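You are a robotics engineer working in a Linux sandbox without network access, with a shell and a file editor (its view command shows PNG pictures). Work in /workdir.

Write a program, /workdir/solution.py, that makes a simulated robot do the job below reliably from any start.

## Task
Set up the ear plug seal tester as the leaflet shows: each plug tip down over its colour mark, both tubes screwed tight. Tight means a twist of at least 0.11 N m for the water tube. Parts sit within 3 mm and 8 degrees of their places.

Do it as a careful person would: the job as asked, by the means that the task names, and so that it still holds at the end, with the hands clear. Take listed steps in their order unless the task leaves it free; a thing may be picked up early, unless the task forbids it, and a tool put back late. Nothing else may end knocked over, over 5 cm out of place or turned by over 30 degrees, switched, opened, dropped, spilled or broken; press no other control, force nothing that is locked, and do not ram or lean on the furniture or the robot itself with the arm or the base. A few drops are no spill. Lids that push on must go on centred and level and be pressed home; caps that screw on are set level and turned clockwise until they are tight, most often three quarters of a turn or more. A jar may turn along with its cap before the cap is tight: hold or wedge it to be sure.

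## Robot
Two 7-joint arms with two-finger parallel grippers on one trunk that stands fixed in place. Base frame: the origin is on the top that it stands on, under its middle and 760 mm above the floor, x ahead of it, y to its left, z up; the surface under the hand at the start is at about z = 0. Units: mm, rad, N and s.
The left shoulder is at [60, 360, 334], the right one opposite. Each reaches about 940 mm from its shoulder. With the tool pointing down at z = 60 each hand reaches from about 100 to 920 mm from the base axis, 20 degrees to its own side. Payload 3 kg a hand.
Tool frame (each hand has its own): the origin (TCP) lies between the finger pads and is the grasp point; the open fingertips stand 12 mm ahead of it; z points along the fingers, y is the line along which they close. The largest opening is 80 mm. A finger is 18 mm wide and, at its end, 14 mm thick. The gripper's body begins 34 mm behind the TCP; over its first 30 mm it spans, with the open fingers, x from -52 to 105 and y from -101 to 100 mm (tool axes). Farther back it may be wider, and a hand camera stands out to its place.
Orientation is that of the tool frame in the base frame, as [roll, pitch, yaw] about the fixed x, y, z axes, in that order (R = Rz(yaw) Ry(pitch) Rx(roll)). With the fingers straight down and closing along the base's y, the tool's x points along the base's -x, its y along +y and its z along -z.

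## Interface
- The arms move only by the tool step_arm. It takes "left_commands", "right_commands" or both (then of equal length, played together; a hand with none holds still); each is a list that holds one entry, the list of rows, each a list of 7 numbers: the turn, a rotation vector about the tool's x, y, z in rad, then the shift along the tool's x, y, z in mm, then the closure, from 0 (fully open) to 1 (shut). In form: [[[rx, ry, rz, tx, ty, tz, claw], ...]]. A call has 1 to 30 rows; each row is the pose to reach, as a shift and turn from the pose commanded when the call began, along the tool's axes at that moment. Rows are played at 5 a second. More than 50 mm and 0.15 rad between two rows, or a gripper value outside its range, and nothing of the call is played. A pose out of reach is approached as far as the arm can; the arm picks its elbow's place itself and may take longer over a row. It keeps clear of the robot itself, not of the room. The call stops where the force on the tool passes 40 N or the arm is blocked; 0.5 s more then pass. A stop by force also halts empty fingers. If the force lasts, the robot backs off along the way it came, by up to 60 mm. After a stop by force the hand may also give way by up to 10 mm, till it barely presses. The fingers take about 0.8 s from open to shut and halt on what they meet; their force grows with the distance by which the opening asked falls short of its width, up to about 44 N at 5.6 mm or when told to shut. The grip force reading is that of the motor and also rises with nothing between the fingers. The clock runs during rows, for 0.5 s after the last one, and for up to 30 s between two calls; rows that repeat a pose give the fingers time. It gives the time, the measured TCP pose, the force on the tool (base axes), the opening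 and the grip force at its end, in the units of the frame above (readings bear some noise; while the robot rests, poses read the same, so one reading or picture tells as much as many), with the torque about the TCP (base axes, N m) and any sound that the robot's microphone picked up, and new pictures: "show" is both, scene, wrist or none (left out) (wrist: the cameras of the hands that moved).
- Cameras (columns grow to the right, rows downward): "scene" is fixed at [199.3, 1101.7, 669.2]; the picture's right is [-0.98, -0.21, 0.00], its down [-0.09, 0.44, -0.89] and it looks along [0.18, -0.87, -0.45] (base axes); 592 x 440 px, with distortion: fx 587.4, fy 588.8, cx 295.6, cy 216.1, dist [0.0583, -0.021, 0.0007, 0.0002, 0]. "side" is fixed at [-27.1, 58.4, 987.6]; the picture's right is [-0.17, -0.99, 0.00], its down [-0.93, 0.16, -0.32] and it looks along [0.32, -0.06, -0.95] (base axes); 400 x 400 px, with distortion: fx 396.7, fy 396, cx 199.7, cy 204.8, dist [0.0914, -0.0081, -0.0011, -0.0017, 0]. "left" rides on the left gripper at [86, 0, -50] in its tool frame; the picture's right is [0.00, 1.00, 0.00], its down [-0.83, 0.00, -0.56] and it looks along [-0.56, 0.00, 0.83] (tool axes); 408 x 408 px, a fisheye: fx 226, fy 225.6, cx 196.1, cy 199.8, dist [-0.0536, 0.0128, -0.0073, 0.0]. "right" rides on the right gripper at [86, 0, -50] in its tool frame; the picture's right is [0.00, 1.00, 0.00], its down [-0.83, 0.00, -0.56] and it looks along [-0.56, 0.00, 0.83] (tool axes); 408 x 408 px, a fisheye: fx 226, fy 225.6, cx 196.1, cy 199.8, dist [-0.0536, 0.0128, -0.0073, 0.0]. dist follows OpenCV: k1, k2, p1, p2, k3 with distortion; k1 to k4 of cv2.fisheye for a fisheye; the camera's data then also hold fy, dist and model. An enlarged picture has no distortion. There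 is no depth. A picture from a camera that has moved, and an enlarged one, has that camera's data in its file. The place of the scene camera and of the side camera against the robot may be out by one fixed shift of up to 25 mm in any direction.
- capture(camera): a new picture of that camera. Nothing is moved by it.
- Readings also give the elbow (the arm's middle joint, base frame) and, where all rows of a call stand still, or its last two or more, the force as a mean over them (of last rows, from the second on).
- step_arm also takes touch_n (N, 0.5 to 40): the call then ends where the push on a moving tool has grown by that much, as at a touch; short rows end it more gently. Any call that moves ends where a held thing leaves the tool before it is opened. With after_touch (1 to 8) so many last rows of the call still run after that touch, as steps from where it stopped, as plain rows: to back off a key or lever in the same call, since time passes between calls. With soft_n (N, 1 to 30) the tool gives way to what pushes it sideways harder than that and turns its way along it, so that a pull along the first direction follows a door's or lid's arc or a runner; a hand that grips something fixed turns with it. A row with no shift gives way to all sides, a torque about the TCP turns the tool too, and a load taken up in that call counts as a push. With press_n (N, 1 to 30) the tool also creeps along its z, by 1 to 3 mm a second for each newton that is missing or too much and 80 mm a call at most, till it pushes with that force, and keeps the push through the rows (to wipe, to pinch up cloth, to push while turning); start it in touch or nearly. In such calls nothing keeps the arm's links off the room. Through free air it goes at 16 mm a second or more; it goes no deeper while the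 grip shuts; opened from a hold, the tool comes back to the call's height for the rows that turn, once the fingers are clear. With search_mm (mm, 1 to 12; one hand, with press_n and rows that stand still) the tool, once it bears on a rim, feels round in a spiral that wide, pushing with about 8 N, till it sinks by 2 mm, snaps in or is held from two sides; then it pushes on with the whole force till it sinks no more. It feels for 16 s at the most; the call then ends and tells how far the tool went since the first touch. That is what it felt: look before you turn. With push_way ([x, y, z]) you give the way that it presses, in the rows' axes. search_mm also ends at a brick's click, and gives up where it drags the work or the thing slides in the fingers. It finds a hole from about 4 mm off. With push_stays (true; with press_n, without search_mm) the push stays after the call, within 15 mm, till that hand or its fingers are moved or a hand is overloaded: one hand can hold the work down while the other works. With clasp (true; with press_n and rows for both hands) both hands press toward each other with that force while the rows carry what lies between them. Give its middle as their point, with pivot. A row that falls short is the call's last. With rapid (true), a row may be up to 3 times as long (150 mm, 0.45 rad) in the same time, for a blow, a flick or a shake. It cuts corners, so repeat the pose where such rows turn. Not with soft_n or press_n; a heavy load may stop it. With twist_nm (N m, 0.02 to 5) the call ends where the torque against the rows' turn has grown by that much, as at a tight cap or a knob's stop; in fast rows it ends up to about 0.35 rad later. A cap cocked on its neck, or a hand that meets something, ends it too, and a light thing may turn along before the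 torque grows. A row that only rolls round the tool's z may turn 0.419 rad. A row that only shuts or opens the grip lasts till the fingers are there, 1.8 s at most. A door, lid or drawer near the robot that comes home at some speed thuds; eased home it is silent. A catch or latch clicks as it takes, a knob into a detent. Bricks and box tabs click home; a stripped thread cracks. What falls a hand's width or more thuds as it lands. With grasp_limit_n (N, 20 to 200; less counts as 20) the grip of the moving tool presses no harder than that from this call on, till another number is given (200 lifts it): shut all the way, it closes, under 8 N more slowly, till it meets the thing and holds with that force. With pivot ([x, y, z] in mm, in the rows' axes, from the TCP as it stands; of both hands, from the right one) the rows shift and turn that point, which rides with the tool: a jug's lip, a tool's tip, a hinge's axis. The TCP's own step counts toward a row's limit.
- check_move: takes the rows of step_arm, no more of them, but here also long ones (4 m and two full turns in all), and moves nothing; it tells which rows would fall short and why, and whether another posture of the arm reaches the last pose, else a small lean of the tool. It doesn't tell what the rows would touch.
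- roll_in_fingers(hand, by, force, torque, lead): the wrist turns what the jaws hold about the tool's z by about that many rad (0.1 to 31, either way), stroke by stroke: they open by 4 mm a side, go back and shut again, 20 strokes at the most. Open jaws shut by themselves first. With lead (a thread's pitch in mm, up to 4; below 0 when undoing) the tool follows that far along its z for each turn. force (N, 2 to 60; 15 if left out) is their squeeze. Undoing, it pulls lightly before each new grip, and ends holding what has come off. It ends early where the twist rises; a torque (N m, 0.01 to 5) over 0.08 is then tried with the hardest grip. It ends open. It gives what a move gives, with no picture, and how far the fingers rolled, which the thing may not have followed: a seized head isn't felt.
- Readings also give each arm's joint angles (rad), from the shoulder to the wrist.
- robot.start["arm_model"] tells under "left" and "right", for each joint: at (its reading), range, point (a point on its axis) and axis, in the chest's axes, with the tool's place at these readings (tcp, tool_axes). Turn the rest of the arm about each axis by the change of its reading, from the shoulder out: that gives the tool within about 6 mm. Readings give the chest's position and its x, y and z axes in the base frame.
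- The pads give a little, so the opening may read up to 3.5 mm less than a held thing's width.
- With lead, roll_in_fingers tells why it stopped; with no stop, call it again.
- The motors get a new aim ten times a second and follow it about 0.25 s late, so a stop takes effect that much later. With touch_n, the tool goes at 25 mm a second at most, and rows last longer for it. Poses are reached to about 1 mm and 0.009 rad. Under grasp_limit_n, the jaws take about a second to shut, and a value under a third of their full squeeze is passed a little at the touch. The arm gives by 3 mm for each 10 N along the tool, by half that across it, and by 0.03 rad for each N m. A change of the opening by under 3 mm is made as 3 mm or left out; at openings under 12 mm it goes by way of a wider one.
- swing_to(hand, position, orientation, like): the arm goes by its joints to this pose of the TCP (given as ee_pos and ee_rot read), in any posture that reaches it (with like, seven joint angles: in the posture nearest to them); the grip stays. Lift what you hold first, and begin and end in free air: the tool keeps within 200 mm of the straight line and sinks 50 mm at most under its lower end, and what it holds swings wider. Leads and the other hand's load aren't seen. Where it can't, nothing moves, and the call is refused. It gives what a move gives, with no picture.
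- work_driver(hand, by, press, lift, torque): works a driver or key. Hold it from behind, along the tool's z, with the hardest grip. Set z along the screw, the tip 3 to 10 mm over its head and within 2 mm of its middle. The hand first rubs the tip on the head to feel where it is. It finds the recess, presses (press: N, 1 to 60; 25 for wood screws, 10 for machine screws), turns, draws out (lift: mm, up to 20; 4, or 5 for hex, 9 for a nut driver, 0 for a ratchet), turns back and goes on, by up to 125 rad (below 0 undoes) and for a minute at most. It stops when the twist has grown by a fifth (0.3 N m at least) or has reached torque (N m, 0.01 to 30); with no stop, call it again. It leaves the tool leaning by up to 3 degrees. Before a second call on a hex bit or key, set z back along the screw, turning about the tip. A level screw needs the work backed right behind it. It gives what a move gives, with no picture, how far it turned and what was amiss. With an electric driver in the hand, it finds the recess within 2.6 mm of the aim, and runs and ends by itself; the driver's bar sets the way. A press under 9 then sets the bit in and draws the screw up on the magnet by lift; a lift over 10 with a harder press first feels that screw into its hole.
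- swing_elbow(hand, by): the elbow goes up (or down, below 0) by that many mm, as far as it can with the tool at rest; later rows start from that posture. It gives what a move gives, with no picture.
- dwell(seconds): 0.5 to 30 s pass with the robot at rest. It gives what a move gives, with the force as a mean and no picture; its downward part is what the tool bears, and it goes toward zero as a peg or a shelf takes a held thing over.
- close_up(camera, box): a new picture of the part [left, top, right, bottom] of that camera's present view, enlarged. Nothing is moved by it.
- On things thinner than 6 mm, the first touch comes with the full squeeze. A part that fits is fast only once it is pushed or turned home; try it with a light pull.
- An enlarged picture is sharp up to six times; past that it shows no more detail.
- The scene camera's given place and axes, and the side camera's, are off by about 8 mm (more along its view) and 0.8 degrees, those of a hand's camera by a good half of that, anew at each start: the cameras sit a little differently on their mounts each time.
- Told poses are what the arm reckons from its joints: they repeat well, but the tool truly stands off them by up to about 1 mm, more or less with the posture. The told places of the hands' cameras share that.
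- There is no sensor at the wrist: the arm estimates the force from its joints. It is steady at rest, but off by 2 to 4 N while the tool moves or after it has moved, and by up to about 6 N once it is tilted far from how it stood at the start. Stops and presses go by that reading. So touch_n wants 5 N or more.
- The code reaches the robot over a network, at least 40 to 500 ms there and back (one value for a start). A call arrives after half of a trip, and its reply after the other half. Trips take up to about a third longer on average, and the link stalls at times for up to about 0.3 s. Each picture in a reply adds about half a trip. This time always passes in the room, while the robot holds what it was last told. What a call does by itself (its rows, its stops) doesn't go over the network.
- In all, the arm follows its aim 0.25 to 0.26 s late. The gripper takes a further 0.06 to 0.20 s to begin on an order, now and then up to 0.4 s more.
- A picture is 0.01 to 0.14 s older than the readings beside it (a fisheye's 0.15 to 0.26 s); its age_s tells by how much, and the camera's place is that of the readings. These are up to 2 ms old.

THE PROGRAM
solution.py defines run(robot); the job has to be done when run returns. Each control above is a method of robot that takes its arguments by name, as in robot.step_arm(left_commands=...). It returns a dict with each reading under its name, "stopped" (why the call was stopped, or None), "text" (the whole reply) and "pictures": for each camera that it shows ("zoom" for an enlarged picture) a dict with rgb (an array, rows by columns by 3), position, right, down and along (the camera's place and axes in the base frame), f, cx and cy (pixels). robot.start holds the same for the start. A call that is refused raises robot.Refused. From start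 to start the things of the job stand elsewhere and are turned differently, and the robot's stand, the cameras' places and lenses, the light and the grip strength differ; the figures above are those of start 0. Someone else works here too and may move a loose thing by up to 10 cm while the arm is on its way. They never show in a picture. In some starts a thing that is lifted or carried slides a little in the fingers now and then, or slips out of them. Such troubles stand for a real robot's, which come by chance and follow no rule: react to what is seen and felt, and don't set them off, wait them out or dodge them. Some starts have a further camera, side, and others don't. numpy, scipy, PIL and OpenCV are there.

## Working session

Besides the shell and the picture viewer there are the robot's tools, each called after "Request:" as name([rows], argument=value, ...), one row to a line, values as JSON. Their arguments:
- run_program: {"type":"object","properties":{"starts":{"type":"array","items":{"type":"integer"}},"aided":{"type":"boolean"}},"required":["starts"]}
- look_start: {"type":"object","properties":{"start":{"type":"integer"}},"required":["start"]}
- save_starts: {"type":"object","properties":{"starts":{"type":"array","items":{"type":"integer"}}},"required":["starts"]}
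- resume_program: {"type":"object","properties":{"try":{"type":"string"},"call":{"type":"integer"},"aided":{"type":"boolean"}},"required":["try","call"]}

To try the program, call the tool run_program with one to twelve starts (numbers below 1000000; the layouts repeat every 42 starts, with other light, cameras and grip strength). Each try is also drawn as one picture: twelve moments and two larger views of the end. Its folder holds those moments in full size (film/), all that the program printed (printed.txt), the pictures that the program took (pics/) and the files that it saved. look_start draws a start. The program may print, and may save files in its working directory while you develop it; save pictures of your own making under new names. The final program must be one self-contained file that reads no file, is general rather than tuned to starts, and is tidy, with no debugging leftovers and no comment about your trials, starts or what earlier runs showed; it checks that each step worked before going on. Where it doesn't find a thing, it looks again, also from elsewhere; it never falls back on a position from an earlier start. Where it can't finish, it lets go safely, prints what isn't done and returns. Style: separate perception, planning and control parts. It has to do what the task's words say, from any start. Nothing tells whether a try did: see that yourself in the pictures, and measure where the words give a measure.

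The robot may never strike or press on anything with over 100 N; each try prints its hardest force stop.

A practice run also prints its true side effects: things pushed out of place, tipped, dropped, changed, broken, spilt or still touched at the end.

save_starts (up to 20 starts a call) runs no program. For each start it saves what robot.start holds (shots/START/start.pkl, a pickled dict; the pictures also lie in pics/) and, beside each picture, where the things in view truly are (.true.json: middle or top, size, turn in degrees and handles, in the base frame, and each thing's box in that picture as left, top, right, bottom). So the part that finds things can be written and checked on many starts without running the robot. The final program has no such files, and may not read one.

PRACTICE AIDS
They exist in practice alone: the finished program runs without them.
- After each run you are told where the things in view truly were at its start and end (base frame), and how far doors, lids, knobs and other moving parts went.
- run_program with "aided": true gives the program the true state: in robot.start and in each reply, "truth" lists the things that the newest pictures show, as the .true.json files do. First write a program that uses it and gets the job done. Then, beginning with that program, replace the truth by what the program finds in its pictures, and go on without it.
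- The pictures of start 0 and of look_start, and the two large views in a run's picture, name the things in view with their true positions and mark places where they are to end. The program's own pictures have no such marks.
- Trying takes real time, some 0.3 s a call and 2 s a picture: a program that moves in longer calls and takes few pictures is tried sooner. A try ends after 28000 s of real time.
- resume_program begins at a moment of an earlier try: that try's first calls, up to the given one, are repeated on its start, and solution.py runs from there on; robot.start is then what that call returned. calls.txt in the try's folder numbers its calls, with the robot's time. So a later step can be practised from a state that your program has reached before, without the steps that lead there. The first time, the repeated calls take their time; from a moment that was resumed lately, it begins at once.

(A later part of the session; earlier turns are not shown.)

```bash
cd /workdir/dev && cat src/60_arm.py && sed -n 1,215p src/70_job.py
```

```text
# ======================================================================================
# Control
# ======================================================================================

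class Setback(Exception):
    """A step has not worked out."""


class Refusal(Setback):
    """The robot has refused a call, and nothing has moved."""


class Link:
    """The connection to the robot, and its latest readings."""

    def __init__(self, robot):
        self.robot, self.readings = robot, dict(robot.start)

    def call(self, control, **arguments):
        try:
            reply = getattr(self.robot, control)(**arguments)
        except self.robot.Refused as refusal:
            raise Refusal(f"{control} was refused: {refusal}") from refusal
        self.readings.update(reply)
        return reply


class Arm:
    """One arm with its gripper and camera. What it holds is kept as a part posed in the tool frame."""

    def __init__(self, link, side):
        start = link.robot.start
        self.link, self.side, self.sign = link, side, 1 if side == "left" else -1
        self.chain = Chain(start["arm_model"][side], shift(start["chest position"]))
        self.lens, self.mount = start["pictures"][side], MOUNT
        self.closure, self.held, self.held_gap = 0.0, None, 0.0
        postures = self.chain.postures(shift([300, 390 * self.sign, 580]) @ DOWN)
        self.rest = postures[self.chain.strain(postures).argmin()]

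    def reading(self, name):
        return np.array(self.link.readings[f"{self.side}_{name}"], float)

    @property
    def pose(self):
        return from_step([*Rotation.from_euler("xyz", self.reading("ee_rot")).as_rotvec(), *self.reading("ee_pos")])

    @property
    def joints(self):
        return self.reading("joint angles")

    @property
    def gap(self):
        return float(self.reading("finger_gap"))

    def body(self):
        return hand_solids(self.gap) + (self.held.solids() if self.held else [])

    def load(self):
        """The held part, posed in the base frame."""
        return Part(self.held.shape, self.pose @ self.held.pose)

    def command(self, control, **arguments):
        """Whether a call ran to its end without being stopped."""
        stopped = self.link.call(control, **arguments)["stopped"]
        if self.held and self.gap < 0.5 * self.held_gap:
            name, self.held = self.held.shape.name, None
            raise Setback(f"the {name} slipped out of the fingers")
        return not stopped

    def play(self, steps, **options):
        rows = [[*map(float, step), self.closure] for step in steps]
        return self.command("step_arm", **{f"{self.side}_commands": [rows]}, **options)

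    def move(self, pose, pace=20.0, **options):
        """Goes straight to a pose, so many mm a row; returns whether it got there without a stop."""
        step = to_step(inverse(self.pose) @ pose)
        count = int(np.clip(np.ceil(max(norm(step[:3]) / 0.1, norm(step[3:]) / pace)), 1, 28))
        return self.play(np.outer(np.r_[1:count + 1, count, count] / count, step), **options)

    def rise(self, height, **options):
        return self.move(shift(height * Z) @ self.pose, **options)

    def swing(self, joints, pose=None):
        pose = self.chain.tool(joints) if pose is None else pose
        return self.command("swing_to", hand=self.side, position=spot(pose).tolist(), like=joints.tolist(),
                            orientation=Rotation.from_matrix(pose[:3, :3]).as_euler("xyz").tolist())

    def open(self, gap):
        self.closure, self.held = float(np.clip(1 - gap / 80, 0, 1)), None
        self.play(np.zeros((2, 6)))

    def shut(self, width, force):
        """Closes the fingers; returns whether they have met a thing of the given width."""
        self.closure = 1.0
        self.play(np.zeros((2, 6)), grasp_limit_n=force)
        return abs(self.gap + 1.2 - width) < 2.6

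    def hold(self, part):
        self.held, self.held_gap = Part(part.shape, inverse(self.pose) @ part.pose), self.gap

    def press(self, force, rows=8, **options):
        """Pushes straight down with a force, then takes the load off again; returns the pose under load."""
        self.play(np.zeros((rows, 6)), press_n=force, push_way=(-self.pose[2, :3]).tolist(), **options)
        loaded = self.pose
        self.rise(0.3 * np.clip(self.reading("wrist_force")[2] - 1, 0, force))
        return loaded

    def look(self, points, blinds=()):
        """An enlarged picture that takes in the given points."""
        tool, lens = self.pose, self.lens
        x, y, z = apply(inverse(tool @ self.mount), points).T
        angle = np.arctan2(np.hypot(x, y), z)
        radius = angle * np.polyval([*lens["dist"][::-1], 1], np.minimum(angle, 1.3) ** 2)
        uv = unit(np.c_[x, y]) * radius[:, None] * [lens["f"], lens["fy"]] + [lens["cx"], lens["cy"]]
        size = np.array(lens["rgb"].shape[1::-1])
        uv = np.clip(uv, 0, size)
        half = np.maximum(np.ptp(uv, axis=0) / 2, size / 12)
        centre = np.clip((uv.min(0) + uv.max(0)) / 2, half, size - half)
        box = np.r_[centre - half, centre + half].round().astype(int).tolist()
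        zoom = self.link.call("close_up", camera=self.side, box=box)["pictures"]["zoom"]
        own = [solid.moved(tool) for solid in hand_solids(self.gap)[:5]]
        return Picture(zoom["rgb"], tool @ self.mount, zoom["f"], (zoom["cx"], zoom["cy"]), own + list(blinds))

    def look_round(self, point, radius, blinds=()):
        return self.look(point + radius * heading(around(4)), blinds)

    def look_at(self, part, margin, blinds=()):
        surface = part.surface()
        return self.look(surface + margin * unit(surface - part.middle) + margin / 2 * np.sign(surface - part.middle), blinds)


class Crew:
    """Moves the two arms about the scene, one at a time, while the other rests out of the way."""

    def __init__(self, robot):
        link = Link(robot)
        self.arms = [Arm(link, "left"), Arm(link, "right")]
        self.scene = Scene(shift([*BENCH_MIDDLE, BOARD_LEVEL]))

    def other(self, arm):
        return self.arms[arm is self.arms[0]]

    def space(self, arm, other_joints, solids):
        other = self.other(arm)
        hand = [solid.moved(other.chain.tool(other_joints)) for solid in other.body()]
        return Space(solids + arm.chain.pedestal() + other.chain.pedestal() + other.chain.solids(other_joints) + hand)

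    def router(self, arm):
        return Router(arm.chain, self.space(arm, self.other(arm).joints, self.scene.solids() + [CLUTTER]), arm.body())

    def clear(self, arm):
        """Lifts the hand, and what it holds, straight up out of the clutter."""
        top = raised(arm.pose, arm.body(), 0)
        if top[2, 3] > arm.pose[2, 3] + 4:
            arm.move(top)

    def withdraw(self, arm):
        """Frees a hand that may be among things, and takes it up out of the clutter."""
        if arm.closure == 1:
            arm.open(arm.gap + 12)
        if arm.pose[2, 3] < 180:
            arm.move(arm.pose @ shift(-45 * Z), pace=8)
        self.clear(arm)

    def swing(self, arm, goal, pose=None):
        """Swings to a posture along a clear route, and finds another route where the robot refuses a leg."""
        self.clear(arm)
        barred = []
        while len(barred) < 4 and (route := self.router(arm).route(arm.joints, goal, barred)) is not None:
            for index, leg in enumerate(zip(route, route[1:]), 2):
                try:
                    if not arm.swing(leg[1], pose if index == len(route) else None):
                        raise Setback("the arm was stopped on its way")
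                except Refusal:
                    barred.append(np.array(leg))
                    break
            else:
                return
        raise Setback("the arm found no clear way")

    def park(self, arm):
        if norm(spot(arm.pose) - spot(arm.chain.tool(arm.rest))) > 20:
            self.swing(arm, arm.rest)

    def travel(self, arm, pose, like):
        """Brings the tool to rest at a pose over the clutter, in a posture like the one given."""
        self.park(self.other(arm))
        goal = arm.chain.follow(like, pose)
        if goal is None:
            raise Setback("the arm does not reach")
        self.swing(arm, goal, pose)
        arm.move(pose)

    def view(self, arm, target, distance, yaw, tilt, aside):
        """Points an arm's camera at a target, from as near the given side as it can; returns whether it could."""
        self.park(self.other(arm))
        router = self.router(arm)
        for change in (0, 0.25, -0.25, 0.5, -0.5):
            pose = viewpoint(target, distance, yaw + change, tilt, aside)
            posture, strain = router.posture(pose, arm.joints) or (None, np.inf)
            if strain < 4 and router.space.clearance(router.body, pose[None])[0] > 15:
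                self.travel(arm, pose, posture)
                return True
        return False


BENCH_MIDDLE = (280.0, 20.0)
STATIONS = [(20, 215, 0.0), (150, 150, -1.5), (-20, 40, -2.8), (170, 330, 1.2), (-40, -200, -1.5)]


class Scout:
    """Takes the hand cameras to where they can see, and keeps the scene up to date."""

    def __init__(self, crew):
        self.crew, self.refuted = crew, []

    def stations(self, arms):
        """Visits places from which a camera looks straight down; yields the arm and the point under it."""
        for (x, y, yaw), arm in itertools.product(STATIONS, arms):
            below = spot(self.crew.scene.bench, [x, y * arm.sign, -BOARD_LEVEL])
            if self.crew.view(arm, below, 380, yaw * arm.sign, 0.598, 0):
                yield arm, below

    def find_stand(self, arm):
        """A picture of the stand and its pose in it."""
        for _ in self.stations([arm]):
            for offset in (0 * X, 140 * Y, -140 * Y, 120 * X):
                point = spot(self.crew.scene.stand) + offset
                picture = arm.look_round(point + 30 * Z, 135)
                stand = seek(STAND, shift(point) @ resting_poses(STAND), [picture], 90)
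                if stand.score > 0.45 and Match(STAND, stand.pose, picture, 1).share > 0.8:
                    return picture, stand.pose
        raise Setback("the stand is nowhere to be seen")

    def calibrate(self, arm):
        """Measures the camera's mount from several views of the stand; returns the colours of the stand's marks."""
        sightings = [self.find_stand(arm)]
        for yaw, tilt in ((0, 0.1), (-1.3, 0.5), (-2.6, 0.35)):
            stand = Part(STAND, levelled(sightings[0][1], BOARD_LEVEL))
            if self.crew.view(arm, stand.middle, 230, yaw * arm.sign, tilt, 0.12):
                picture = arm.look_at(stand, 4)
                sightings.append((picture, seek(STAND, stand.pose[None], [picture], 15).pose))
        correction, pose = calibrate(sightings, BOARD_LEVEL)
        ratings = [rating(STAND, p.pose @ inverse(correction) @ inverse(p.pose) @ pose, p) for p, _ in sightings]
        if len(ratings) < 3 or min(ratings) < 0.4:
            raise Setback("the views of the stand do not agree")
        arm.mount, self.crew.scene = arm.mount @ correction, Scene(pose)
        return mark_colours(*sightings[1])

    def confirm(self, arm, guess, blinds):
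        """The part that an enlarged picture shows at a guess, rated lower if it is half hidden or was wrong before."""
        picture = arm.look_at(guess, 10, blinds)
        part = locate(guess, [picture], self.crew.scene, 8)
        wrong = sum(p.shape is part.shape and norm(p.middle - part.middle) < 15 for p in self.refuted)
        part.score *= 0.8 ** wrong * ramp(Match(part.shape, part.pose, picture, 1).share, 0.4, 0.9)
        return part

    def survey(self, shapes):
        """Looks the bench over, from more and more places, till it is sure of a part for each of the shapes."""
        scene = self.crew.scene
        scene.loose, doubtful, missing = [], [], list(shapes)
        for arm, below in self.stations(sorted(self.crew.arms, key=lambda arm: arm.pose[2, 3])):
            blinds = scene.room + [solid for part in scene.tester()[1:] + scene.loose for solid in part.solids()]
            tiles = [arm.look_round(below + [x, y, 0], 120, blinds) for x in (-165, 0, 165) for y in (-165, 0, 165)]
            for shape in (DECK, TUBE, CANAL, *PLUGS.values(), CUP):
                for guess in candidates(shape, tiles, scene)[:4] if shape in missing else []:
                    if shape not in missing or guess.score < 0.2:
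                        break
                    part = self.confirm(arm, guess, blinds)
                    (scene.loose if part.score > SURE else doubtful).append(part)
                    if part.score > SURE:
                        missing.remove(shape)
                        for hiding in [blinds] + [tile.blinds for tile in tiles]:
                            hiding += part.solids()
            if not missing:
                return
        for part in sorted(doubtful, key=lambda part: -part.score):
            if part.shape in missing and part.score > LIKELY and all(norm(part.middle - p.middle) > 20 for p in scene.loose):
                missing.remove(part.shape)
                scene.loose.append(part)

    def look_again(self, arm, part, earlier):
        """A loose part, measured anew from where the hand is, and the pictures taken of it so far."""
        scene = self.crew.scene
        pictures = earlier + [arm.look_at(part, 10, scene.room + blinds_of(scene.tester() + scene.loose))]
        found = locate(part, pictures, scene, 12)
        if found.score < LIKELY:
            self.refuted.append(part)
            raise Setback(f"the {part.shape.name} is no longer where it was")
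        return found, pictures

    def look_in_hand(self, arm):
        part = arm.load()
        found = locate_held(part, arm.look_at(part, 7, blinds_of(self.crew.scene.tester())), arm.pose)
        if found.score < LIKELY:
            raise Setback(f"the {part.shape.name} sits in the fingers in an unknown way")
        arm.held = Part(part.shape, inverse(arm.pose) @ found.pose)

    def look_at_tester(self, arm, reach=8.0):
        """Measures where the tester is, by its deck once that is on; returns whether it was seen."""
        scene = self.crew.scene
        mark = [part for part in scene.tester() if not part.shape.is_round][-1]
        over = [part for part in scene.tester() if part.middle[2] > mark.middle[2]]
        blinds = blinds_of(over + ([arm.load()] if arm.held else []))
        poses = turn(Z, np.arange(-reach, reach + 1, 4) / 90, mark.middle) @ mark.pose
        found = seek(mark.shape, poses, [arm.look_at(mark, reach / 2, blinds)], reach, doubt=LEVEL)
        if found.score > SURE:
            scene.stand = levelled(found.pose @ inverse(mark.pose) @ scene.stand, BOARD_LEVEL)
        return found.score > SURE

    def look_at_seat(self, arm, seat):
        """The part that is seen at a seat."""
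        scene = self.crew.scene
        return locate_seated(scene.seated(seat), arm.look_at(scene.seated(seat), 9, blinds_of(scene.tester())))

    def inspect(self, seat):
        """Finds the tester again, from high up if it has been moved, and returns the part seen at a seat."""
        scene = self.crew.scene
        arm = min(self.crew.arms, key=lambda arm: arm.pose[2, 3])
        for _ in itertools.chain([None], (self.look_at_tester(arm, 120) for _ in self.stations([arm]))):
            if self.crew.view(arm, scene.seated(seat).middle, 220, 0, 0.1, 0) and self.look_at_tester(arm):
                return self.look_at_seat(arm, seat)
        raise Setback("the tester is nowhere to be seen")


def blinds_of(parts):
    return [solid.moved(part.pose) for part in parts for solid in part.shape.opaque]


def is_entered(part, seat, goal):
    """Whether a part stands in the opening of its seat, though perhaps not far in."""
    offset = spot(part.pose) - spot(goal)
    return norm(offset[:2]) < 3 and offset[2] < seat.depth and angle_between(part.axis, Z) < 0.15


def is_home(part, goal):
    offset = part.middle - spot(goal, part.shape.middle)
    return part.score > LIKELY and norm(offset) < 2.6 and angle_between(part.axis, goal[:3, 2]) < 0.11


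class Fitter:
    """Takes the parts one by one and fits them to the tester."""

    def __init__(self, robot):
```

```bash
cd /workdir/dev && sed -n 216,440p src/70_job.py && cat tail.py && cat lg.py ed.py lib.py mkdev.sh
```

```text
        self.crew = Crew(robot)
        self.scout, self.shunned, self.trying = Scout(self.crew), [], None
        self.seats = leaflet_steps(PLUGS)

    @property
    def scene(self):
        return self.crew.scene

    def open_seats(self):
        return [seat for seat in self.seats if seat not in self.scene.filled]

    def plan(self, parts, seat, arms):
        """The arm, the part and the plan that bring a part nearer to a seat most easily."""
        best, tasks = None, []
        for part, arm in itertools.product(parts, arms):
            space = self.crew.space(arm, self.crew.other(arm).rest, self.scene.solids(but=part))
            planner = Planner(part, arm.chain, arm.joints, space, self.shunned)
            tasks += [(price, goals, arm, planner) for price, goals in goal_tiers(part, seat, self.scene)]
        for price, goals, arm, planner in sorted(tasks, key=lambda task: task[0]):
            if plan := planner.plan(goals, price, best[2].cost if best else 25):
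                best = arm, planner.part, plan
        if not best:
            raise Setback(f"no {seat.shape.name} was found within reach")
        return best

    def feel_to(self, arm, pose):
        """Goes to a pose that should be in free air, ready to stop at a touch."""
        free = arm.move(pose, pace=5, touch_n=7)
        if norm(spot(arm.pose) - spot(pose)) > 2.5:
            raise Setback("the arm fell short" if free else "the hand touched something on its way")

    def close_in(self, arm, part, seat, plan):
        """Brings the open fingers round a part, measuring it and planning anew on the way."""
        for _ in range(4):
            self.trying = plan.pick.pose
            self.crew.clear(arm)
            arm.open(plan.pick.opening)
            self.crew.travel(arm, raised(plan.pick.near, arm.body(), 45), plan.pick.joints)
            seen, pictures = self.scout.look_again(arm, part, [])
            self.feel_to(arm, shift(seen.middle - part.middle) @ plan.pick.near)
            part, _ = self.scout.look_again(arm, seen, pictures)
            plan = self.plan([part], seat, [arm])[2]
            if is_close(arm.pose, plan.pick.near, 20, 0.3):
                arm.open(plan.pick.opening)
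                arm.move(plan.pick.near)
                self.feel_to(arm, plan.pick.pose)
                return plan
        raise Setback(f"the {part.shape.name} does not keep still")

    def take(self, arm, shape, plan):
        if not arm.shut(plan.grip.width, 200 if shape in (DECK, TUBE) else 30):
            raise Setback(f"the fingers missed the {shape.name}")
        arm.hold(Part(shape, plan.pick.pose @ inverse(plan.grip.pose)))

    def carry(self, arm, plan, height):
        """Brings the held part to a height over its goal, and returns that goal as it is seen from there."""
        self.trying, is_deck = plan.place.pose, arm.held.shape is DECK
        offset = inverse(self.scene.stand) @ plan.goal
        arm.rise(12, pace=6)
        top = raised(shift(height * Z) @ plan.place.pose, arm.body(), 25)
        self.crew.travel(arm, top @ shift(70 * is_deck * Y), plan.place.joints)
        if plan.on_tester and not self.scout.look_at_tester(arm):
            raise Setback("the tester is not where it was")
        hover = shift(height * Z) @ self.aim(arm, self.scene.stand @ offset)
        arm.move(shift(max((top - hover)[2, 3], 5) * Z) @ hover)
        self.feel_to(arm, hover)
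        if plan.on_tester and not is_deck:
            self.scout.look_at_tester(arm)
        return self.scene.stand @ offset

    def aim(self, arm, goal):
        """The tool pose that puts the part at its goal, by how it is seen to sit in the fingers now."""
        self.scout.look_in_hand(arm)
        end = over_goal(goal, arm.held, arm.pose)
        if Space(self.scene.solids()).clearance(hand_solids(arm.gap), end[None])[0] < -2:
            raise Setback(f"the {arm.held.shape.name} has shifted too far in the fingers")
        return end

    def lower(self, arm, goal, height):
        """Lines the held part up at a height over its goal and lowers it till it touches."""
        end = self.aim(arm, goal)
        arm.move(shift(height * Z) @ end)
        arm.move(shift(-2 * Z) @ end, pace=2, touch_n=6)

    def press_in(self, arm, seat, goal, **options):
        """Presses the held part down, harder if it sticks half way in; returns how far over its goal it stays."""
        short = (arm.press(seat.force, **options) @ arm.held.pose - goal)[2, 3]
        for force in (seat.force + 6, seat.force + 14):
            if seat.thread + 1.5 < short < seat.depth - 4:
                short = (arm.press(force) @ arm.held.pose - goal)[2, 3]
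        return short

    def insert(self, arm, seat, goal):
        """Lowers the held part into its seat, and feels for the opening if it keeps missing it."""
        for search in ({}, {}, {"search_mm": 3}, {"search_mm": 5}):
            self.lower(arm, goal, seat.depth + 3)
            short = self.press_in(arm, seat, goal, **search)
            if short < seat.thread + 2.3:
                return
            arm.rise(seat.depth + 6 - short, pace=5)
        raise Setback(f"the {seat.shape.name} does not go into its place")

    def screw_tight(self, arm, goal):
        """Turns a water tube down its thread, stroke by stroke, till the twist tells that it is tight."""
        low, high = arm.chain.limits[6] + [0.15, -0.2]
        bottom = (goal @ inverse(arm.held.pose))[2, 3]
        screw = np.array([0, 0, 1, 0, 0, THREAD_PITCH / (2 * np.pi)])
        for _ in range(8):
            arm.open(44)
            back = low - arm.joints[6]
            for _ in range(2):
                arm.play(np.outer(np.arange(1, 9) / 16, [0, 0, back, 0, 0, 0]))
            upright = swing(arm.pose[:3, 2], -Z, spot(arm.pose)) @ arm.pose
            arm.move(shift((spot(goal) - spot(upright)) * (X + Y)) @ upright)
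            if not arm.shut(34, 200):
                raise Setback("the water tube is not on its neck")
            free = arm.play(np.outer(np.linspace(0, high - arm.joints[6], 21)[1:], screw), twist_nm=TIGHT)
            if not free and high - arm.joints[6] > 0.3:
                if not arm.play(np.outer(np.linspace(0, 0.3, 13)[1:], screw), twist_nm=TIGHT) and arm.pose[2, 3] < bottom + 2:
                    return
        raise Setback("the water tube does not get tight")

    def let_go(self, arm, approach):
        arm.open(approach.opening)
        arm.move(arm.pose @ shift(-approach.back * Z), pace=8)

    def put_back(self, arm, pick):
        self.crew.travel(arm, raised(pick.pose, arm.body(), 45), pick.joints)
        if arm.move(shift(20 * Z) @ pick.pose, pace=5, touch_n=6):
            arm.move(shift(-3 * Z) @ pick.pose, pace=2, touch_n=6)
        self.let_go(arm, pick)

    def stage(self, arm, seat, plan):
        depth = seat.depth * plan.on_tester
        goal = self.carry(arm, plan, depth + 10)
        self.lower(arm, goal, depth + 5)
        self.let_go(arm, plan.place)
        self.scene.loose.append(Part(seat.shape, goal))

    def install(self, arm, seat, plan):
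        goal = plan.goal
        if seat.shape not in (CANAL, TUBE) or not is_entered(arm.load(), seat, goal):
            goal = self.carry(arm, plan, seat.depth + 10)
            self.insert(arm, seat, goal)
        else:
            self.press_in(arm, seat, goal)
        if seat.thread:
            self.screw_tight(arm, goal)
        self.let_go(arm, plan.place)
        self.scout.look_at_tester(arm)
        if not is_home(self.scout.look_at_seat(arm, seat), self.scene.seated(seat).pose):
            raise Setback(f"the {seat.shape.name} does not sit right")
        self.scene.filled.append(seat)

    def transfer(self, seat):
        """Moves one part: onto its seat if it can be gripped for that, else to where it can."""
        arm, part, plan = self.plan([p for p in self.scene.loose if p.shape is seat.shape], seat, self.crew.arms)
        self.scene.loose.remove(part)
        plan = self.close_in(arm, part, seat, plan)
        self.take(arm, seat.shape, plan)
        try:
            (self.install if plan.final else self.stage)(arm, seat, plan)
        finally:
            if arm.held:
                self.put_back(arm, plan.pick)

    def take_stock(self):
        """Frees the hands, then finds the tester and the parts that are still to be fitted."""
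        for arm in self.crew.arms:
            self.crew.withdraw(arm)
        fresh = [arm for arm in self.crew.arms if arm.mount is MOUNT]
        for arm in fresh:
            self.seats = leaflet_steps(self.scout.calibrate(arm))
        seats = self.open_seats()
        at_seat = [] if fresh else [part for part in [self.scout.inspect(seats[0])] if part.score > SURE]
        self.scout.survey([seat.shape for seat in seats[len(at_seat):]])
        self.scene.loose += at_seat

    def work(self):
        """Fills the seats in their order, and takes stock anew after each setback."""
        for arm in self.crew.arms:
            arm.rise(max(0, 380 - arm.pose[2, 3]), pace=40)
        known, tries = False, collections.Counter()
        while self.open_seats() and tries[len(self.scene.filled)] < MOST_TRIES:
            tries[len(self.scene.filled)] += 1
            try:
                self.trying = None
                if not known:
                    self.take_stock()
                known = True
                self.transfer(self.open_seats()[0])
            except Setback as setback:
                print(f"Setback: {setback}.")
                known = False
                self.shunned += [] if self.trying is None else [self.trying]

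    def finish(self):
        for arm in sorted(self.crew.arms, key=lambda arm: arm.pose[2, 3]):
            try:
                self.crew.withdraw(arm)
                self.crew.park(arm)
            except Setback as setback:
                print(f"The {arm.side} arm is not at rest: {setback}.")
        undone = ", ".join(seat.shape.name for seat in self.open_seats())
        print(f"Not fitted: {undone}." if undone else "The tester is set up.")


TIGHT, MOST_TRIES = 0.2, 6


def run(robot):
    fitter = Fitter(robot)
    try:
        fitter.work()
    finally:
        fitter.finish()


# ---------------- dev logging ----------------
import pickle, time, traceback
np.set_printoptions(precision=1, suppress=True, linewidth=200)
LOG, LINES, STATE = [], [], {'t': 0, 'truth': []}
TN = {'drip cup': 'drip cup', 'ear canal': 'model ear canal', 'yellow plug': 'test ear plug', 'black plug': 'test ear plug', 'deck': 'tester deck', 'water tube': 'water tube', 'stand': 'tester stand'}
def say(*a): LINES.append('%d %.0f ' % (STATE.get('n', 0), STATE['t']) + ' '.join(str(x) for x in a))
def desc(p):
    s = '%s %s t%.0f r%.2f' % (p.shape.name, p.middle, np.degrees(angle_between(p.axis, Z)), p.score)
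    T = [t for t in STATE['truth'] if t['name'] == TN[p.shape.name]]
    if T:
        t = min(T, key=lambda t: norm(p.middle - t['centre'])); s += ' | err %s t%d' % (p.middle - t['centre'], t['tilt'])
    return s + ' #%d' % (len(LOG) - 1)
def wrap(owner, name, after):
    f = owner[name] if isinstance(owner, dict) else getattr(owner, name)
    def g(*a, **k):
        t0 = time.process_time(); r = f(*a, **k); after(r, time.process_time() - t0, *a, **k); return r
    if isinstance(owner, dict): owner[name] = g
    else: setattr(owner, name, g)
def _call(r, dt, self, control, **k):
    STATE['n'] = STATE.get('n', 0) + 1; STATE['t'] = self.readings['t']
    if r.get('truth'): STATE['truth'] = r['truth']
    side = k.get('hand') or ('left' if 'left_commands' in k else 'right')
    opts = {n: v for n, v in k.items() if n in ('touch_n', 'press_n', 'search_mm', 'twist_nm', 'grasp_limit_n')}
    extra = [l.replace('the force on the tool changed by as much as was asked', 'TOUCH').replace(' (right hand)', '').replace(' (left hand)', '').split('; the commanded')[0][:110] for l in r['text'].split('\n') if not l.startswith(('t:', 'left_', 'right_', 'chest', 'head', 'stops so far')) and 'joints allow' not in l] if control != 'close_up' else []
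    if extra or control == 'dwell' or set(opts) - {'touch_n'} or opts.get('touch_n') == 6:
        say('  ', control[:5], side[0], opts, *[r[side + '_' + n] for n in ('ee_pos', 'wrist_force', 'torque', 'finger_gap')], 'q7 %.2f' % r[side + '_joint angles'][6], extra)
wrap(Link, 'call', _call)
def _look(r, dt, self, *a, **k):
    LOG.append(dict(rgb=cv2.imencode('.png', r.rgb)[1], pose=r.pose, f=r.focal, c=r.centre, blinds=[(b.pose, b.half, b.rounded) for b in r.blinds], tool=self.pose, truth=STATE['truth'], side=self.side, fits=[], call=STATE['n']))
    r.index = len(LOG) - 1
wrap(Arm, 'look', _look)
def noter(tag, arg):
    def f(r, dt, *a, **k):
        pics = a[arg] if isinstance(a[arg], list) else [a[arg]]
        LOG[pics[-1].index]['fits'].append((tag, r.shape.name, r.pose, r.score, a[0].pose, [p.index for p in pics], [p.pose for p in [Part(STAND, STATE['crew'].scene.bench)]])); say(tag, desc(r))
    return f
wrap(globals(), 'locate', noter('loc', 1)); wrap(globals(), 'locate_held', noter('held', 1)); wrap(globals(), 'locate_seated', noter('seat', 1))
def _seek(r, dt, shape, poses, pics, *a, **k): STATE['seek'] = r
wrap(globals(), 'seek', _seek)
def _tester(r, dt, self, *a, **k):
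    p = STATE['seek']; LOG[-1]['fits'].append(('tester', p.shape.name, p.pose, p.score, None, [len(LOG) - 1], None)); say('tester', desc(p), 'yaw %.1f' % np.degrees(to_step(self.crew.scene.stand)[2]))
wrap(Scout, 'look_at_tester', _tester)
wrap(Crew, '__init__', lambda r, dt, self, robot: STATE.update(crew=self))
wrap(Scout, 'calibrate', lambda r, dt, self, arm: say('cal', arm.side, r, spot(self.crew.scene.stand)))
wrap(Scout, 'survey', lambda r, dt, self, shapes: say('SURVEY %d/%d cpu %.0f' % (len(self.crew.scene.loose), len(shapes), dt)))
wrap(Fitter, 'plan', lambda r, dt, *a: say('PLAN', r[0].side, r[1].shape.name, 'final' if r[2].final else spot(r[2].goal), 'lean %.0f' % np.degrees(np.arctan2(-r[2].grip.pose[0, 2], -r[2].grip.pose[2, 2])), spot(r[2].grip.pose), 'open %.0f cost %.1f/%.1f cpu %.0f' % (r[2].pick.opening, r[2].pick.cost, r[2].cost, dt)))
_sw = Arm.swing
def _swing(self, joints, pose=None):
    q0 = self.joints; o = STATE['crew'].other(self).joints
    try: r = _sw(self, joints, pose)
    except Refusal: say('REFUSED', self.side, q0.round(2).tolist(), joints.round(2).tolist(), o.round(2).tolist()); SW.append((self.side, q0, joints, o, None)); raise
    SW.append((self.side, q0, joints, o, self.joints))
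    if np.abs(self.joints - joints)[[1, 3, 4, 5, 6]].max() > 0.3: say('QDIFF', joints.round(2).tolist(), self.joints.round(2).tolist())
    return r
Arm.swing = _swing; SW = []
wrap(Router, 'route', lambda r, dt, self, a, b, *k: r is None and (say('NOROUTE', a.round(2).tolist(), b.round(2).tolist(), self.link_clearance(np.array([a, b])), self.space.clearance(self.body, self.chain.tool(np.array([a, b]))))))
def _screw(r, dt, self, arm, goal):
    if len(self.open_seats()) == 1:
        d = lambda: [arm.command('dwell', seconds=1.5) for _ in range(2)]
        d()
        for k in range(4):
            arm.play([[0, 0, 0.015, 0, 0, 0], [0, 0, 0.03, 0, 0, 0]]); d()
            self.scout.look_at_tester(arm)
        arm.open(46); d()
wrap(Fitter, 'screw_tight', _screw)
_init = Setback.__init__
Setback.__init__ = lambda self, *a: (_init(self, *a), say('SETBACK', *a))[0]
_run = run
def run(robot):
    w = time.time()
    try: _run(robot)
    except Exception: say(traceback.format_exc()); print(traceback.format_exc()[-600:])
    finally:
        print('t %.0f wall %.0f pics %d' % (STATE['t'], time.time() - w, len(LOG)))
        open('log.txt', 'w').write('\n'.join(LINES) + '\n'); pickle.dump(SW, open('sw.pkl', 'wb')); pickle.dump(LOG, open('log.pkl', 'wb'))
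import sys,re,glob
run=sys.argv[1]; a=int(sys.argv[2]) if len(sys.argv)>2 else 0; b=int(sys.argv[3]) if len(sys.argv)>3 else 10**9; pat=sys.argv[4] if len(sys.argv)>4 else ''
for f in sorted(glob.glob(f'/workdir/runs/{run}/log.txt')):
    L=open(f).read().split('\n'); out=[]
    for l in L:
        if ' SURVEY ' in l and pat!='all':
            while out and ' loc ' in out[-1]: out.pop()
        out.append(l)
    print('==',f.split('/')[-2])
    for l in out:
        m=re.match(r'\d+',l)
        if m and not a<=int(m.group())<=b: continue
        if pat and pat!='all' and not re.search(pat,l): continue
        l=re.sub(r"[',{}]",'',l); l=re.sub(r' +',' ',l).replace('[ ','[').replace(' ]',']').replace(' []','').replace('step_ ','').replace('stopped in ','').replace('the torque grew by the amount asked','TWIST').replace('grasp_limit_n','grip').replace('water ','').replace('drip ','').replace('ear canal','canal')
        if l: print(l[:200])
def sub(f, a, b, n=1):
    p = '/workdir/dev/' + (f if f.endswith('.py') else __import__('glob').glob('/workdir/dev/src/' + f + '*')[0][13:])
    s = open(p).read()
    assert s.count(a) == n, (f, s.count(a), a[:70])
    open(p, 'w').write(s.replace(a, b))
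def span(f, a, z, b):
    """replace from the start of a up to (not including) z"""
    p = '/workdir/dev/' + (f if f.endswith('.py') else __import__('glob').glob('/workdir/dev/src/' + f + '*')[0][13:])
    s = open(p).read()
    assert s.count(a) == 1, (f, s.count(a), a[:70])
    i = s.index(a); j = s.index(z, i + 1) if z else len(s)
    open(p, 'w').write(s[:i] + b + s[j:])
import glob,pickle,os,time,sys
for _f in sorted(glob.glob('/workdir/dev/src/*.py')): exec(compile(open(_f).read(),_f,'exec'))
np.set_printoptions(precision=2,suppress=True,linewidth=170)
cv2.setNumThreads(1)
from mont import mont
def draw(pic,items,k=1,txt=''):
    im=cv2.resize(np.ascontiguousarray(pic.rgb[:,:,::-1]),None,fx=k,fy=k,interpolation=cv2.INTER_CUBIC)
    for n,p in enumerate(items):
        m=Match(p.shape,p.pose,pic,0.7); tr=m.trust(m.errors(p.pose))/np.maximum(m.plain,1e-3)
        for u,t in zip((pic.project(apply(p.pose,m.points))+0.5)*k-0.5,tr): cv2.circle(im,(int(u[0]*16),int(u[1]*16)),16,(0,255,0) if t>0.3 else (0,0,255),-1,cv2.LINE_AA,4)
    for i,t in enumerate(txt.split('\n')): cv2.putText(im,t,(3,16+18*i),0,0.6,(0,255,255),1,cv2.LINE_AA)
    return im
def mk(e,mount=MOUNT):
    p=e['pic']; return Picture(p['rgb'],e['tool']@mount,p['f'],(p['cx'],p['cy']),[s.moved(e['tool']) for s in hand_solids(e['gap'])[:5]])
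def tilt(p): return np.degrees(angle_between(p.axis,Z))
SHP={s.name:s for s in [STAND,CUP,CANAL,TUBE,DECK,*PLUGS.values()]}
def load(run): return pickle.load(open(glob.glob(f'/workdir/runs/{run}/log.pkl')[0],'rb'))
def pic(e): return Picture(cv2.imdecode(e['rgb'],1),e['pose'],e['f'],e['c'],[Solid(*b) for b in e['blinds']])
def show(run,idx,cols=4,scale=1,out='../tmp/a.png'):
    L=load(run); mont([draw(pic(L[i]),[Part(SHP[f[1]],f[2]) for f in L[i]['fits']],1,f'{i} '+' '.join('%s %.2f'%(f[0],f[3]) for f in L[i]['fits'])) for i in idx],cols,out,scale)
cat /workdir/dev/src/*.py /workdir/dev/tail.py > /workdir/solution.py; python /workdir/dev/lint.py /workdir/solution.py
```

```bash
cd /workdir/dev && ls ../runs | tail -12; nproc; python lg.py '016*87*' 0 9999 'SETBACK|PLAN|SURVEY|seat|loc' | head -90
```

```text
014_start75
015_start43
015_start46
016_start100
016_start84
016_start85
016_start87
016_start89
016_start94
016_start96
016_start97
017_start1
2
== 016_start87
61 63 SURVEY 9/9 cpu 14
61 63 PLAN right cup final lean -0 [0. 0. 34.] open 54 cost 0.4/1.0 cpu 2
66 82 loc cup [228.1 139.7 28.8] t0 r0.56 | err [0.1 0.7 -0.2] t0 #36
68 86 loc cup [228.2 139.7 28.8] t0 r0.45 | err [0.2 0.7 -0.2] t0 #37
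68 86 PLAN right cup final lean -0 [0. 0. 34.] open 54 cost -1.0/-0.3 cpu 0
91 122 seat cup [296.6 33.5 37.8] t0 r0.61 | err [-0.4 -0.5 -0.2] t0 #43
91 122 PLAN left cup final lean -0 [0. 0. 39.] open 54 cost 1.0/1.9 cpu 0
97 136 loc cup [295.9 -35. 47.2] t1 r0.42 | err [-1.1 -69. 9.2] t0 #44
99 140 loc cup [295.2 -33.1 45.9] t2 r0.35 | err [-1.8 -67.1 7.9] t0 #45
99 140 PLAN left cup final lean -0 [0. 0. 39.] open 54 cost 0.3/1.0 cpu 0
104 148 loc cup [303.6 -27.6 40.9] t159 r0.33 | err [6.6 -61.6 2.9] t0 #46
106 152 loc cup [309.5 -20.8 33.4] t52 r0.25 | err [12.5 -54.8 -4.6] t0 #47
106 152 SETBACK the cup is no longer where it was
111 160 seat cup [297.1 -34. 37.3] t2 r0.28 | err [0.1 -68. -0.7] t0 #49
150 186 SURVEY 8/8 cpu 13
150 186 PLAN right cup final lean -0 [0. 0. 34.] open 54 cost 0.3/0.7 cpu 2
154 202 loc cup [257.4 254.3 28.7] t0 r0.53 | err [0.4 0.3 -0.3] t0 #84
156 205 loc cup [257.5 254.4 28.8] t0 r0.50 | err [0.5 0.4 -0.2] t0 #85
156 205 PLAN right cup final lean -0 [0. 0. 34.] open 54 cost -1.0/-0.6 cpu 0
178 237 seat cup [297.7 -33.4 37.6] t2 r0.53 | err [0.7 0.6 -0.4] t0 #91
178 237 PLAN right deck final lean -0 [0. -34. 23.4] open 46 cost 0.3/4.2 cpu 2
183 247 loc deck [358.3 248.1 26.2] t12 r0.75 | err [0.3 0.1 -0.8] t11 #92
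185 250 loc deck [358.3 248. 26.1] t12 r0.66 | err [0.3 0. -0.9] t11 #93
185 250 PLAN right deck final lean -0 [0. -34. 23.4] open 46 cost -1.0/3.0 cpu 0
206 282 seat deck [297.5 -0.3 76.1] t1 r0.62 | err [0.5 0.7 -0.9] t0 #98
206 282 PLAN right canal final lean -0 [0. 0. 33.3] open 44 cost 0.2/1.7 cpu 1
210 289 loc canal [404.3 -185.9 24.] t0 r0.78 | err [0.3 0.1 0.] t0 #99
212 293 loc canal [404.4 -185.9 23.8] t0 r0.79 | err [0.4 0.1 -0.2] t0 #100
212 293 PLAN right canal final lean -0 [0. 0. 33.3] open 44 cost -0.9/0.5 cpu 0
234 325 seat canal [297.2 33.8 81.9] t0 r0.73 | err [0.2 0.8 -0.1] t0 #106
234 325 PLAN left canal [383. -125.4 18.9] lean -90 [-7.5 0. 21.] open 44 cost 1.0/10.3 cpu 8
236 338 SETBACK swing_to was refused: it found no way there; nothing moved
237 341 SETBACK swing_to was refused: it found no way there; nothing moved
238 342 SETBACK swing_to was refused: it found no way there; nothing moved
239 345 SETBACK swing_to was refused: it found no way there; nothing moved
239 345 SETBACK the arm found no clear way
243 350 seat canal [292.3 -34.5 82.7] t1 r0.00 | err [-4.7 -67.5 0.7] t0 #108
302 398 SURVEY 5/5 cpu 11
302 398 PLAN right canal final lean -0 [0. 0. 33.3] open 44 cost 0.2/1.6 cpu 0
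306 407 loc canal [296.9 33.7 82.2] t3 r0.69 | err [-0.1 0.7 0.2] t0 #157
308 411 loc canal [296.9 33.8 82.] t3 r0.53 | err [-0.1 0.8 -0.] t0 #158
308 411 PLAN right canal final lean -0 [0. 0. 33.3] open 44 cost -0.8/-0.6 cpu 0
330 441 seat canal [297.3 -33.6 82.1] t0 r0.75 | err [0.3 0.4 0.1] t0 #164
330 441 PLAN right yellow plug [297.4 34. 84.5] lean -14 [0. 0. 30.5] open 24 cost 0.5/4.1 cpu 6
335 455 loc yellow plug [227.1 32.4 24.] t0 r0.68 | err [0.1 0.4 0.] t0 #165
337 458 loc yellow plug [227. 32.5 24.2] t0 r0.62 | err [0. 0.5 0.2] t0 #166
337 458 PLAN right yellow plug [297.4 34. 84.5] lean -14 [0. 0. 30.5] open 24 cost -0.8/2.8 cpu 0
355 486 PLAN right yellow plug final lean -0 [0. 0. 30.5] open 24 cost 0.5/1.6 cpu 1
359 492 loc yellow plug [292.6 25.9 100.7] t36 r0.00 | err [-3.4 -8.1 63.7] t0 #171
359 492 SETBACK the yellow plug is no longer where it was
363 496 seat yellow plug [291.9 38. 94.2] t9 r0.00 | err [-4.1 4. 57.2] t0 #173
429 551 SURVEY 4/4 cpu 8
429 551 PLAN right yellow plug [296.9 34.3 84.5] lean 14 [7.5 0. 33.] open 24 cost 2.1/7.8 cpu 3
433 562 loc yellow plug [264.6 35.9 19.4] t66 r0.00 | err [-31.4 1.9 -17.6] t0 #226
433 562 SETBACK the yellow plug is no longer where it was
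438 570 seat yellow plug [291.8 38.2 94.2] t10 r0.00 | err [-4.2 4.2 57.2] t0 #228
505 626 SURVEY 4/4 cpu 9
505 626 PLAN right yellow plug [296.7 34.4 84.5] lean 14 [7.5 0. 33.] open 24 cost 5.0/10.8 cpu 3
509 637 loc yellow plug [264.5 30.9 19.6] t79 r0.00 | err [-31.5 -3.1 -17.4] t0 #282
509 637 SETBACK the yellow plug is no longer where it was
514 645 seat yellow plug [292.1 37.8 94.6] t8 r0.00 | err [-3.9 3.8 57.6] t0 #284
650 759 SURVEY 4/4 cpu 14
650 759 PLAN right yellow plug final lean -0 [0. 0. 30.5] open 24 cost 0.3/1.5 cpu 1
656 775 loc yellow plug [268.1 60.9 88.1] t36 r0.00 | err [-27.9 26.9 51.1] t0 #389
656 775 SETBACK the yellow plug is no longer where it was
661 782 seat yellow plug [292.1 37.7 94.7] t7 r0.00 | err [-3.9 3.7 57.7] t0 #391
798 899 SURVEY 4/4 cpu 14
798 899 PLAN left yellow plug final lean -0 [0. 0. 30.5] open 24 cost 0.3/1.5 cpu 0
802 909 loc yellow plug [258.8 -17.3 86.7] t149 r0.00 | err [-37.2 -51.3 49.7] t0 #497
802 909 SETBACK the yellow plug is no longer where it was
```

```bash
cd /workdir/dev && python lg.py '016*94*' 0 9999 'SETBACK|PLAN|SURVEY|tester.*r0.[0-3]|held' | sed -n '14,70p' | cut -c1-140
```

```text
141 193 SETBACK the tester is not where it was
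183 235 SURVEY 7/7 cpu 8
183 235 PLAN right deck final lean -0 [0. 0. 15.2] open 66 cost 2.1/3.7 cpu 2
190 252 PLAN right deck final lean -0 [0. 0. 15.2] open 66 cost 0.7/2.3 cpu 0
200 266 held deck [367.6 -0.1 129.2] t1 r0.57 | err [0.6 -1.1 -0.8] t1 #88
203 271 held deck [296.7 0.3 105.] t0 r0.58 | err [0.7 -0.7 -1.] t0 #89
210 282 tester stand [297.7 -12.8 47.1] t0 r0.15 | err [3.7 -12.8 0.1] t0 #90 yaw -0.5
211 282 PLAN right canal final lean -0 [0. 0. 33.3] open 44 cost 0.2/1.6 cpu 1
218 293 PLAN right canal final lean -0 [0. 0. 33.3] open 44 cost -1.0/0.4 cpu 0
228 306 held canal [297.2 33.5 136.9] t0 r0.61 | err [0.2 -0.5 -0.1] t0 #95
232 309 held canal [298. 34.6 112.5] t0 r0.63 | err [1. -0.4 -0.5] t1 #97
240 322 PLAN left canal [351.9 -215.3 18.9] lean -75 [-7.5 0. 29.] open 44 cost 0.5/8.7 cpu 9
247 346 PLAN left canal [351.3 -211.5 18.9] lean -75 [-4. 0. 29.] open 44 cost -0.5/8.0 cpu 4
256 364 held canal [337.6 -215.4 110.1] t83 r0.66 | err [1.6 -0.4 1.1] t85 #102
259 370 held canal [336.9 -215.7 30.2] t82 r0.68 | err [1.9 -0.7 1.2] t84 #103
263 377 PLAN left canal [351.3 -211.5 18.9] lean -75 [-4. 0. 6.] open 38 cost -0.1/7.4 cpu 15
270 400 PLAN left canal [351.3 -211.5 18.9] lean -75 [-4. 0. 6.] open 38 cost -0.1/7.4 cpu 7
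279 420 held canal [337.1 -216. 110.9] t82 r0.12 | err [1.1 -0. -0.1] t84 #106
279 420 SETBACK the canal sits in the fingers in an unknown way
324 456 SURVEY 5/5 cpu 10
324 456 PLAN left canal [351.3 -219.2 18.9] lean 75 [7.5 0. 29.] open 44 cost 0.5/8.5 cpu 17
331 491 PLAN left canal [351.3 -211.5 18.9] lean 75 [4. 0. 6.] open 38 cost 0.4/8.1 cpu 6
338 506 PLAN left canal [351.3 -211.5 18.9] lean 75 [4. 0. 6.] open 38 cost 0.4/8.1 cpu 6
347 524 held canal [334.2 -215.9 111.5] t82 r0.83 | err [-1.8 -0.9 0.5] t82 #142
350 530 held canal [336.9 -215.2 30.7] t82 r0.83 | err [-2.1 -0.2 0.7] t82 #143
354 536 PLAN left canal [351.3 -211.5 18.9] lean 75 [4. 0. 6.] open 38 cost 0.2/7.9 cpu 13
361 558 PLAN left canal [351.3 -211.5 18.9] lean 75 [4. 0. 6.] open 38 cost 0.3/8.1 cpu 6
370 577 held canal [335. -215.5 111.3] t82 r0.84 | err [-2. -0.5 0.3] t81 #146
373 583 held canal [336.9 -214.9 30.7] t82 r0.82 | err [-2.1 0.1 0.7] t81 #147
377 589 PLAN left canal [351.3 -211.5 18.9] lean 75 [4. 0. 6.] open 38 cost 0.2/7.9 cpu 13
384 610 PLAN left canal [351.3 -211.5 18.9] lean 75 [4. 0. 6.] open 38 cost 0.4/8.2 cpu 7
393 630 held canal [334.6 -215.7 111.8] t82 r0.84 | err [-2.4 -0.7 0.8] t82 #150
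396 636 held canal [337.3 -215.4 31.] t82 r0.82 | err [-1.7 -0.4 1.] t81 #151
400 642 PLAN left canal [351.3 -211.5 18.9] lean 75 [4. 0. 6.] open 38 cost 0.2/7.9 cpu 13
407 664 PLAN left canal [351.3 -211.5 18.9] lean 75 [4. 0. 6.] open 38 cost 0.4/8.2 cpu 6
416 682 held canal [334.5 -216.7 111.9] t82 r0.80 | err [-1.5 -0.7 0.9] t83 #154
419 688 held canal [336.4 -214.6 30.8] t82 r0.84 | err [-2.6 -0.6 0.8] t82 #155
```

```bash
cd /workdir/dev && python lg.py '016*84*' 0 9999 'SETBACK|SURVEY|tube' | cut -c1-140 | head -40; python lg.py '016*96*' 0 9999 'tester' | cut -c1-140 | head -12
```

```text
== 016_start84
63 64 SURVEY 9/9 cpu 15
75 94 SETBACK the cup is no longer where it was
116 124 SURVEY 9/9 cpu 10
134 165 SETBACK swing_to was refused: it found no way there; nothing moved
135 166 SETBACK swing_to was refused: it found no way there; nothing moved
136 168 SETBACK swing_to was refused: it found no way there; nothing moved
137 169 SETBACK swing_to was refused: it found no way there; nothing moved
137 169 SETBACK the arm found no clear way
177 200 SURVEY 9/9 cpu 14
325 445 SETBACK swing_to was refused: it found no way there; nothing moved
326 447 SETBACK swing_to was refused: it found no way there; nothing moved
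327 448 SETBACK swing_to was refused: it found no way there; nothing moved
328 450 SETBACK swing_to was refused: it found no way there; nothing moved
328 450 SETBACK the arm found no clear way
364 471 SURVEY 4/4 cpu 8
421 568 PLAN left tube final lean -0 [0. 0. 61.] open 52 cost 0.3/-0.3 cpu 1
425 576 loc tube [370.1 -332.1 45.7] t0 r0.55 | err [1.1 -0.1 -0.3] t0 #194
427 579 loc tube [370. -332.2 45.6] t0 r0.55 | err [1. -0.2 -0.4] t0 #195
427 579 PLAN left tube final lean -0 [0. 0. 61.] open 52 cost -1.0/-0.7 cpu 0
437 595 held tube [297.7 32.9 182.5] t0 r0.54 | err [0.7 -0.1 -0.5] t0 #197
441 600 held tube [296.9 33.5 156.7] t0 r0.54 | err [0.9 -0.5 -0.3] t1 #199
493 677 SETBACK the tube does not get tight
499 684 seat tube [297.4 33.9 111.4] t1 r0.30 | err [0.4 -0.1 -8.6] t0 #201
524 698 SURVEY 2/2 cpu 2
524 698 PLAN left tube final lean -0 [0. 0. 61.] open 52 cost 0.4/0.6 cpu 0
529 710 loc tube [297.8 33.8 119.2] t0 r0.38 | err [0.8 -0.2 -0.8] t0 #222
531 714 loc tube [297.9 33.8 119.] t0 r0.40 | err [0.9 -0.2 -1.] t0 #223
531 714 PLAN left tube final lean -0 [0. 0. 61.] open 52 cost -0.8/-1.7 cpu 0
585 790 SETBACK the tube does not get tight
591 797 seat tube [297.5 33.7 111.3] t1 r0.27 | err [0.5 -0.3 -8.7] t0 #225
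616 810 SURVEY 2/2 cpu 2
616 810 PLAN right tube final lean -0 [0. 0. 61.] open 52 cost 0.2/0.2 cpu 0
620 819 loc tube [297.5 33.7 119.2] t0 r0.18 | err [0.5 -0.3 -0.8] t0 #246
620 819 SETBACK the tube is no longer where it was
624 822 seat tube [297.6 33.4 119.4] t0 r0.30 | err [0.6 -0.6 -0.6] t0 #248
650 838 SURVEY 2/2 cpu 3
650 838 PLAN right tube final lean -0 [0. 0. 61.] open 52 cost 0.3/0.6 cpu 0
655 850 loc tube [297.3 34. 119.1] t0 r0.17 | err [0.3 0. -0.9] t0 #270
655 850 SETBACK the tube is no longer where it was
== 016_start96
110 133 tester stand [296.9 0.1 46.8] t0 r0.66 | err [2.9 0.1 -0.2] t0 #68 yaw -0.1
201 232 tester stand [296.8 -0.3 46.9] t0 r0.66 | err [2.8 -0.3 -0.1] t0 #132 yaw -0.2
205 238 tester stand [296.8 -0.5 47.] t0 r0.65 | err [2.8 -0.5 -0.] t0 #134 yaw -0.2
213 250 tester stand [296.7 -0.7 47.1] t0 r0.67 | err [2.7 -0.7 0.1] t0 #136 yaw -0.2
237 298 tester stand [296.5 0.4 46.8] t0 r0.66 | err [2.5 0.4 -0.2] t0 #142 yaw 0.2
317 383 tester stand [296.8 0.4 46.9] t0 r0.64 | err [2.8 0.4 -0.1] t0 #199 yaw -0.1
321 389 tester stand [297.1 0.5 46.9] t0 r0.55 | err [3.1 0.5 -0.1] t0 #201 yaw -0.2
329 401 tester stand [297. 0.5 46.9] t0 r0.62 | err [3. 0.5 -0.1] t0 #203 yaw -0.1
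346 432 tester stand [303.8 -0.2 47.] t0 r0.25 | err [9.8 -0.2 -0.] t0 #207 yaw -0.1
346 432 SETBACK the tester is not where it was
356 460 tester stand [297.2 -0.2 46.9] t0 r0.67 | err [3.2 -0.2 -0.1] t0 #208 yaw -0.1
```

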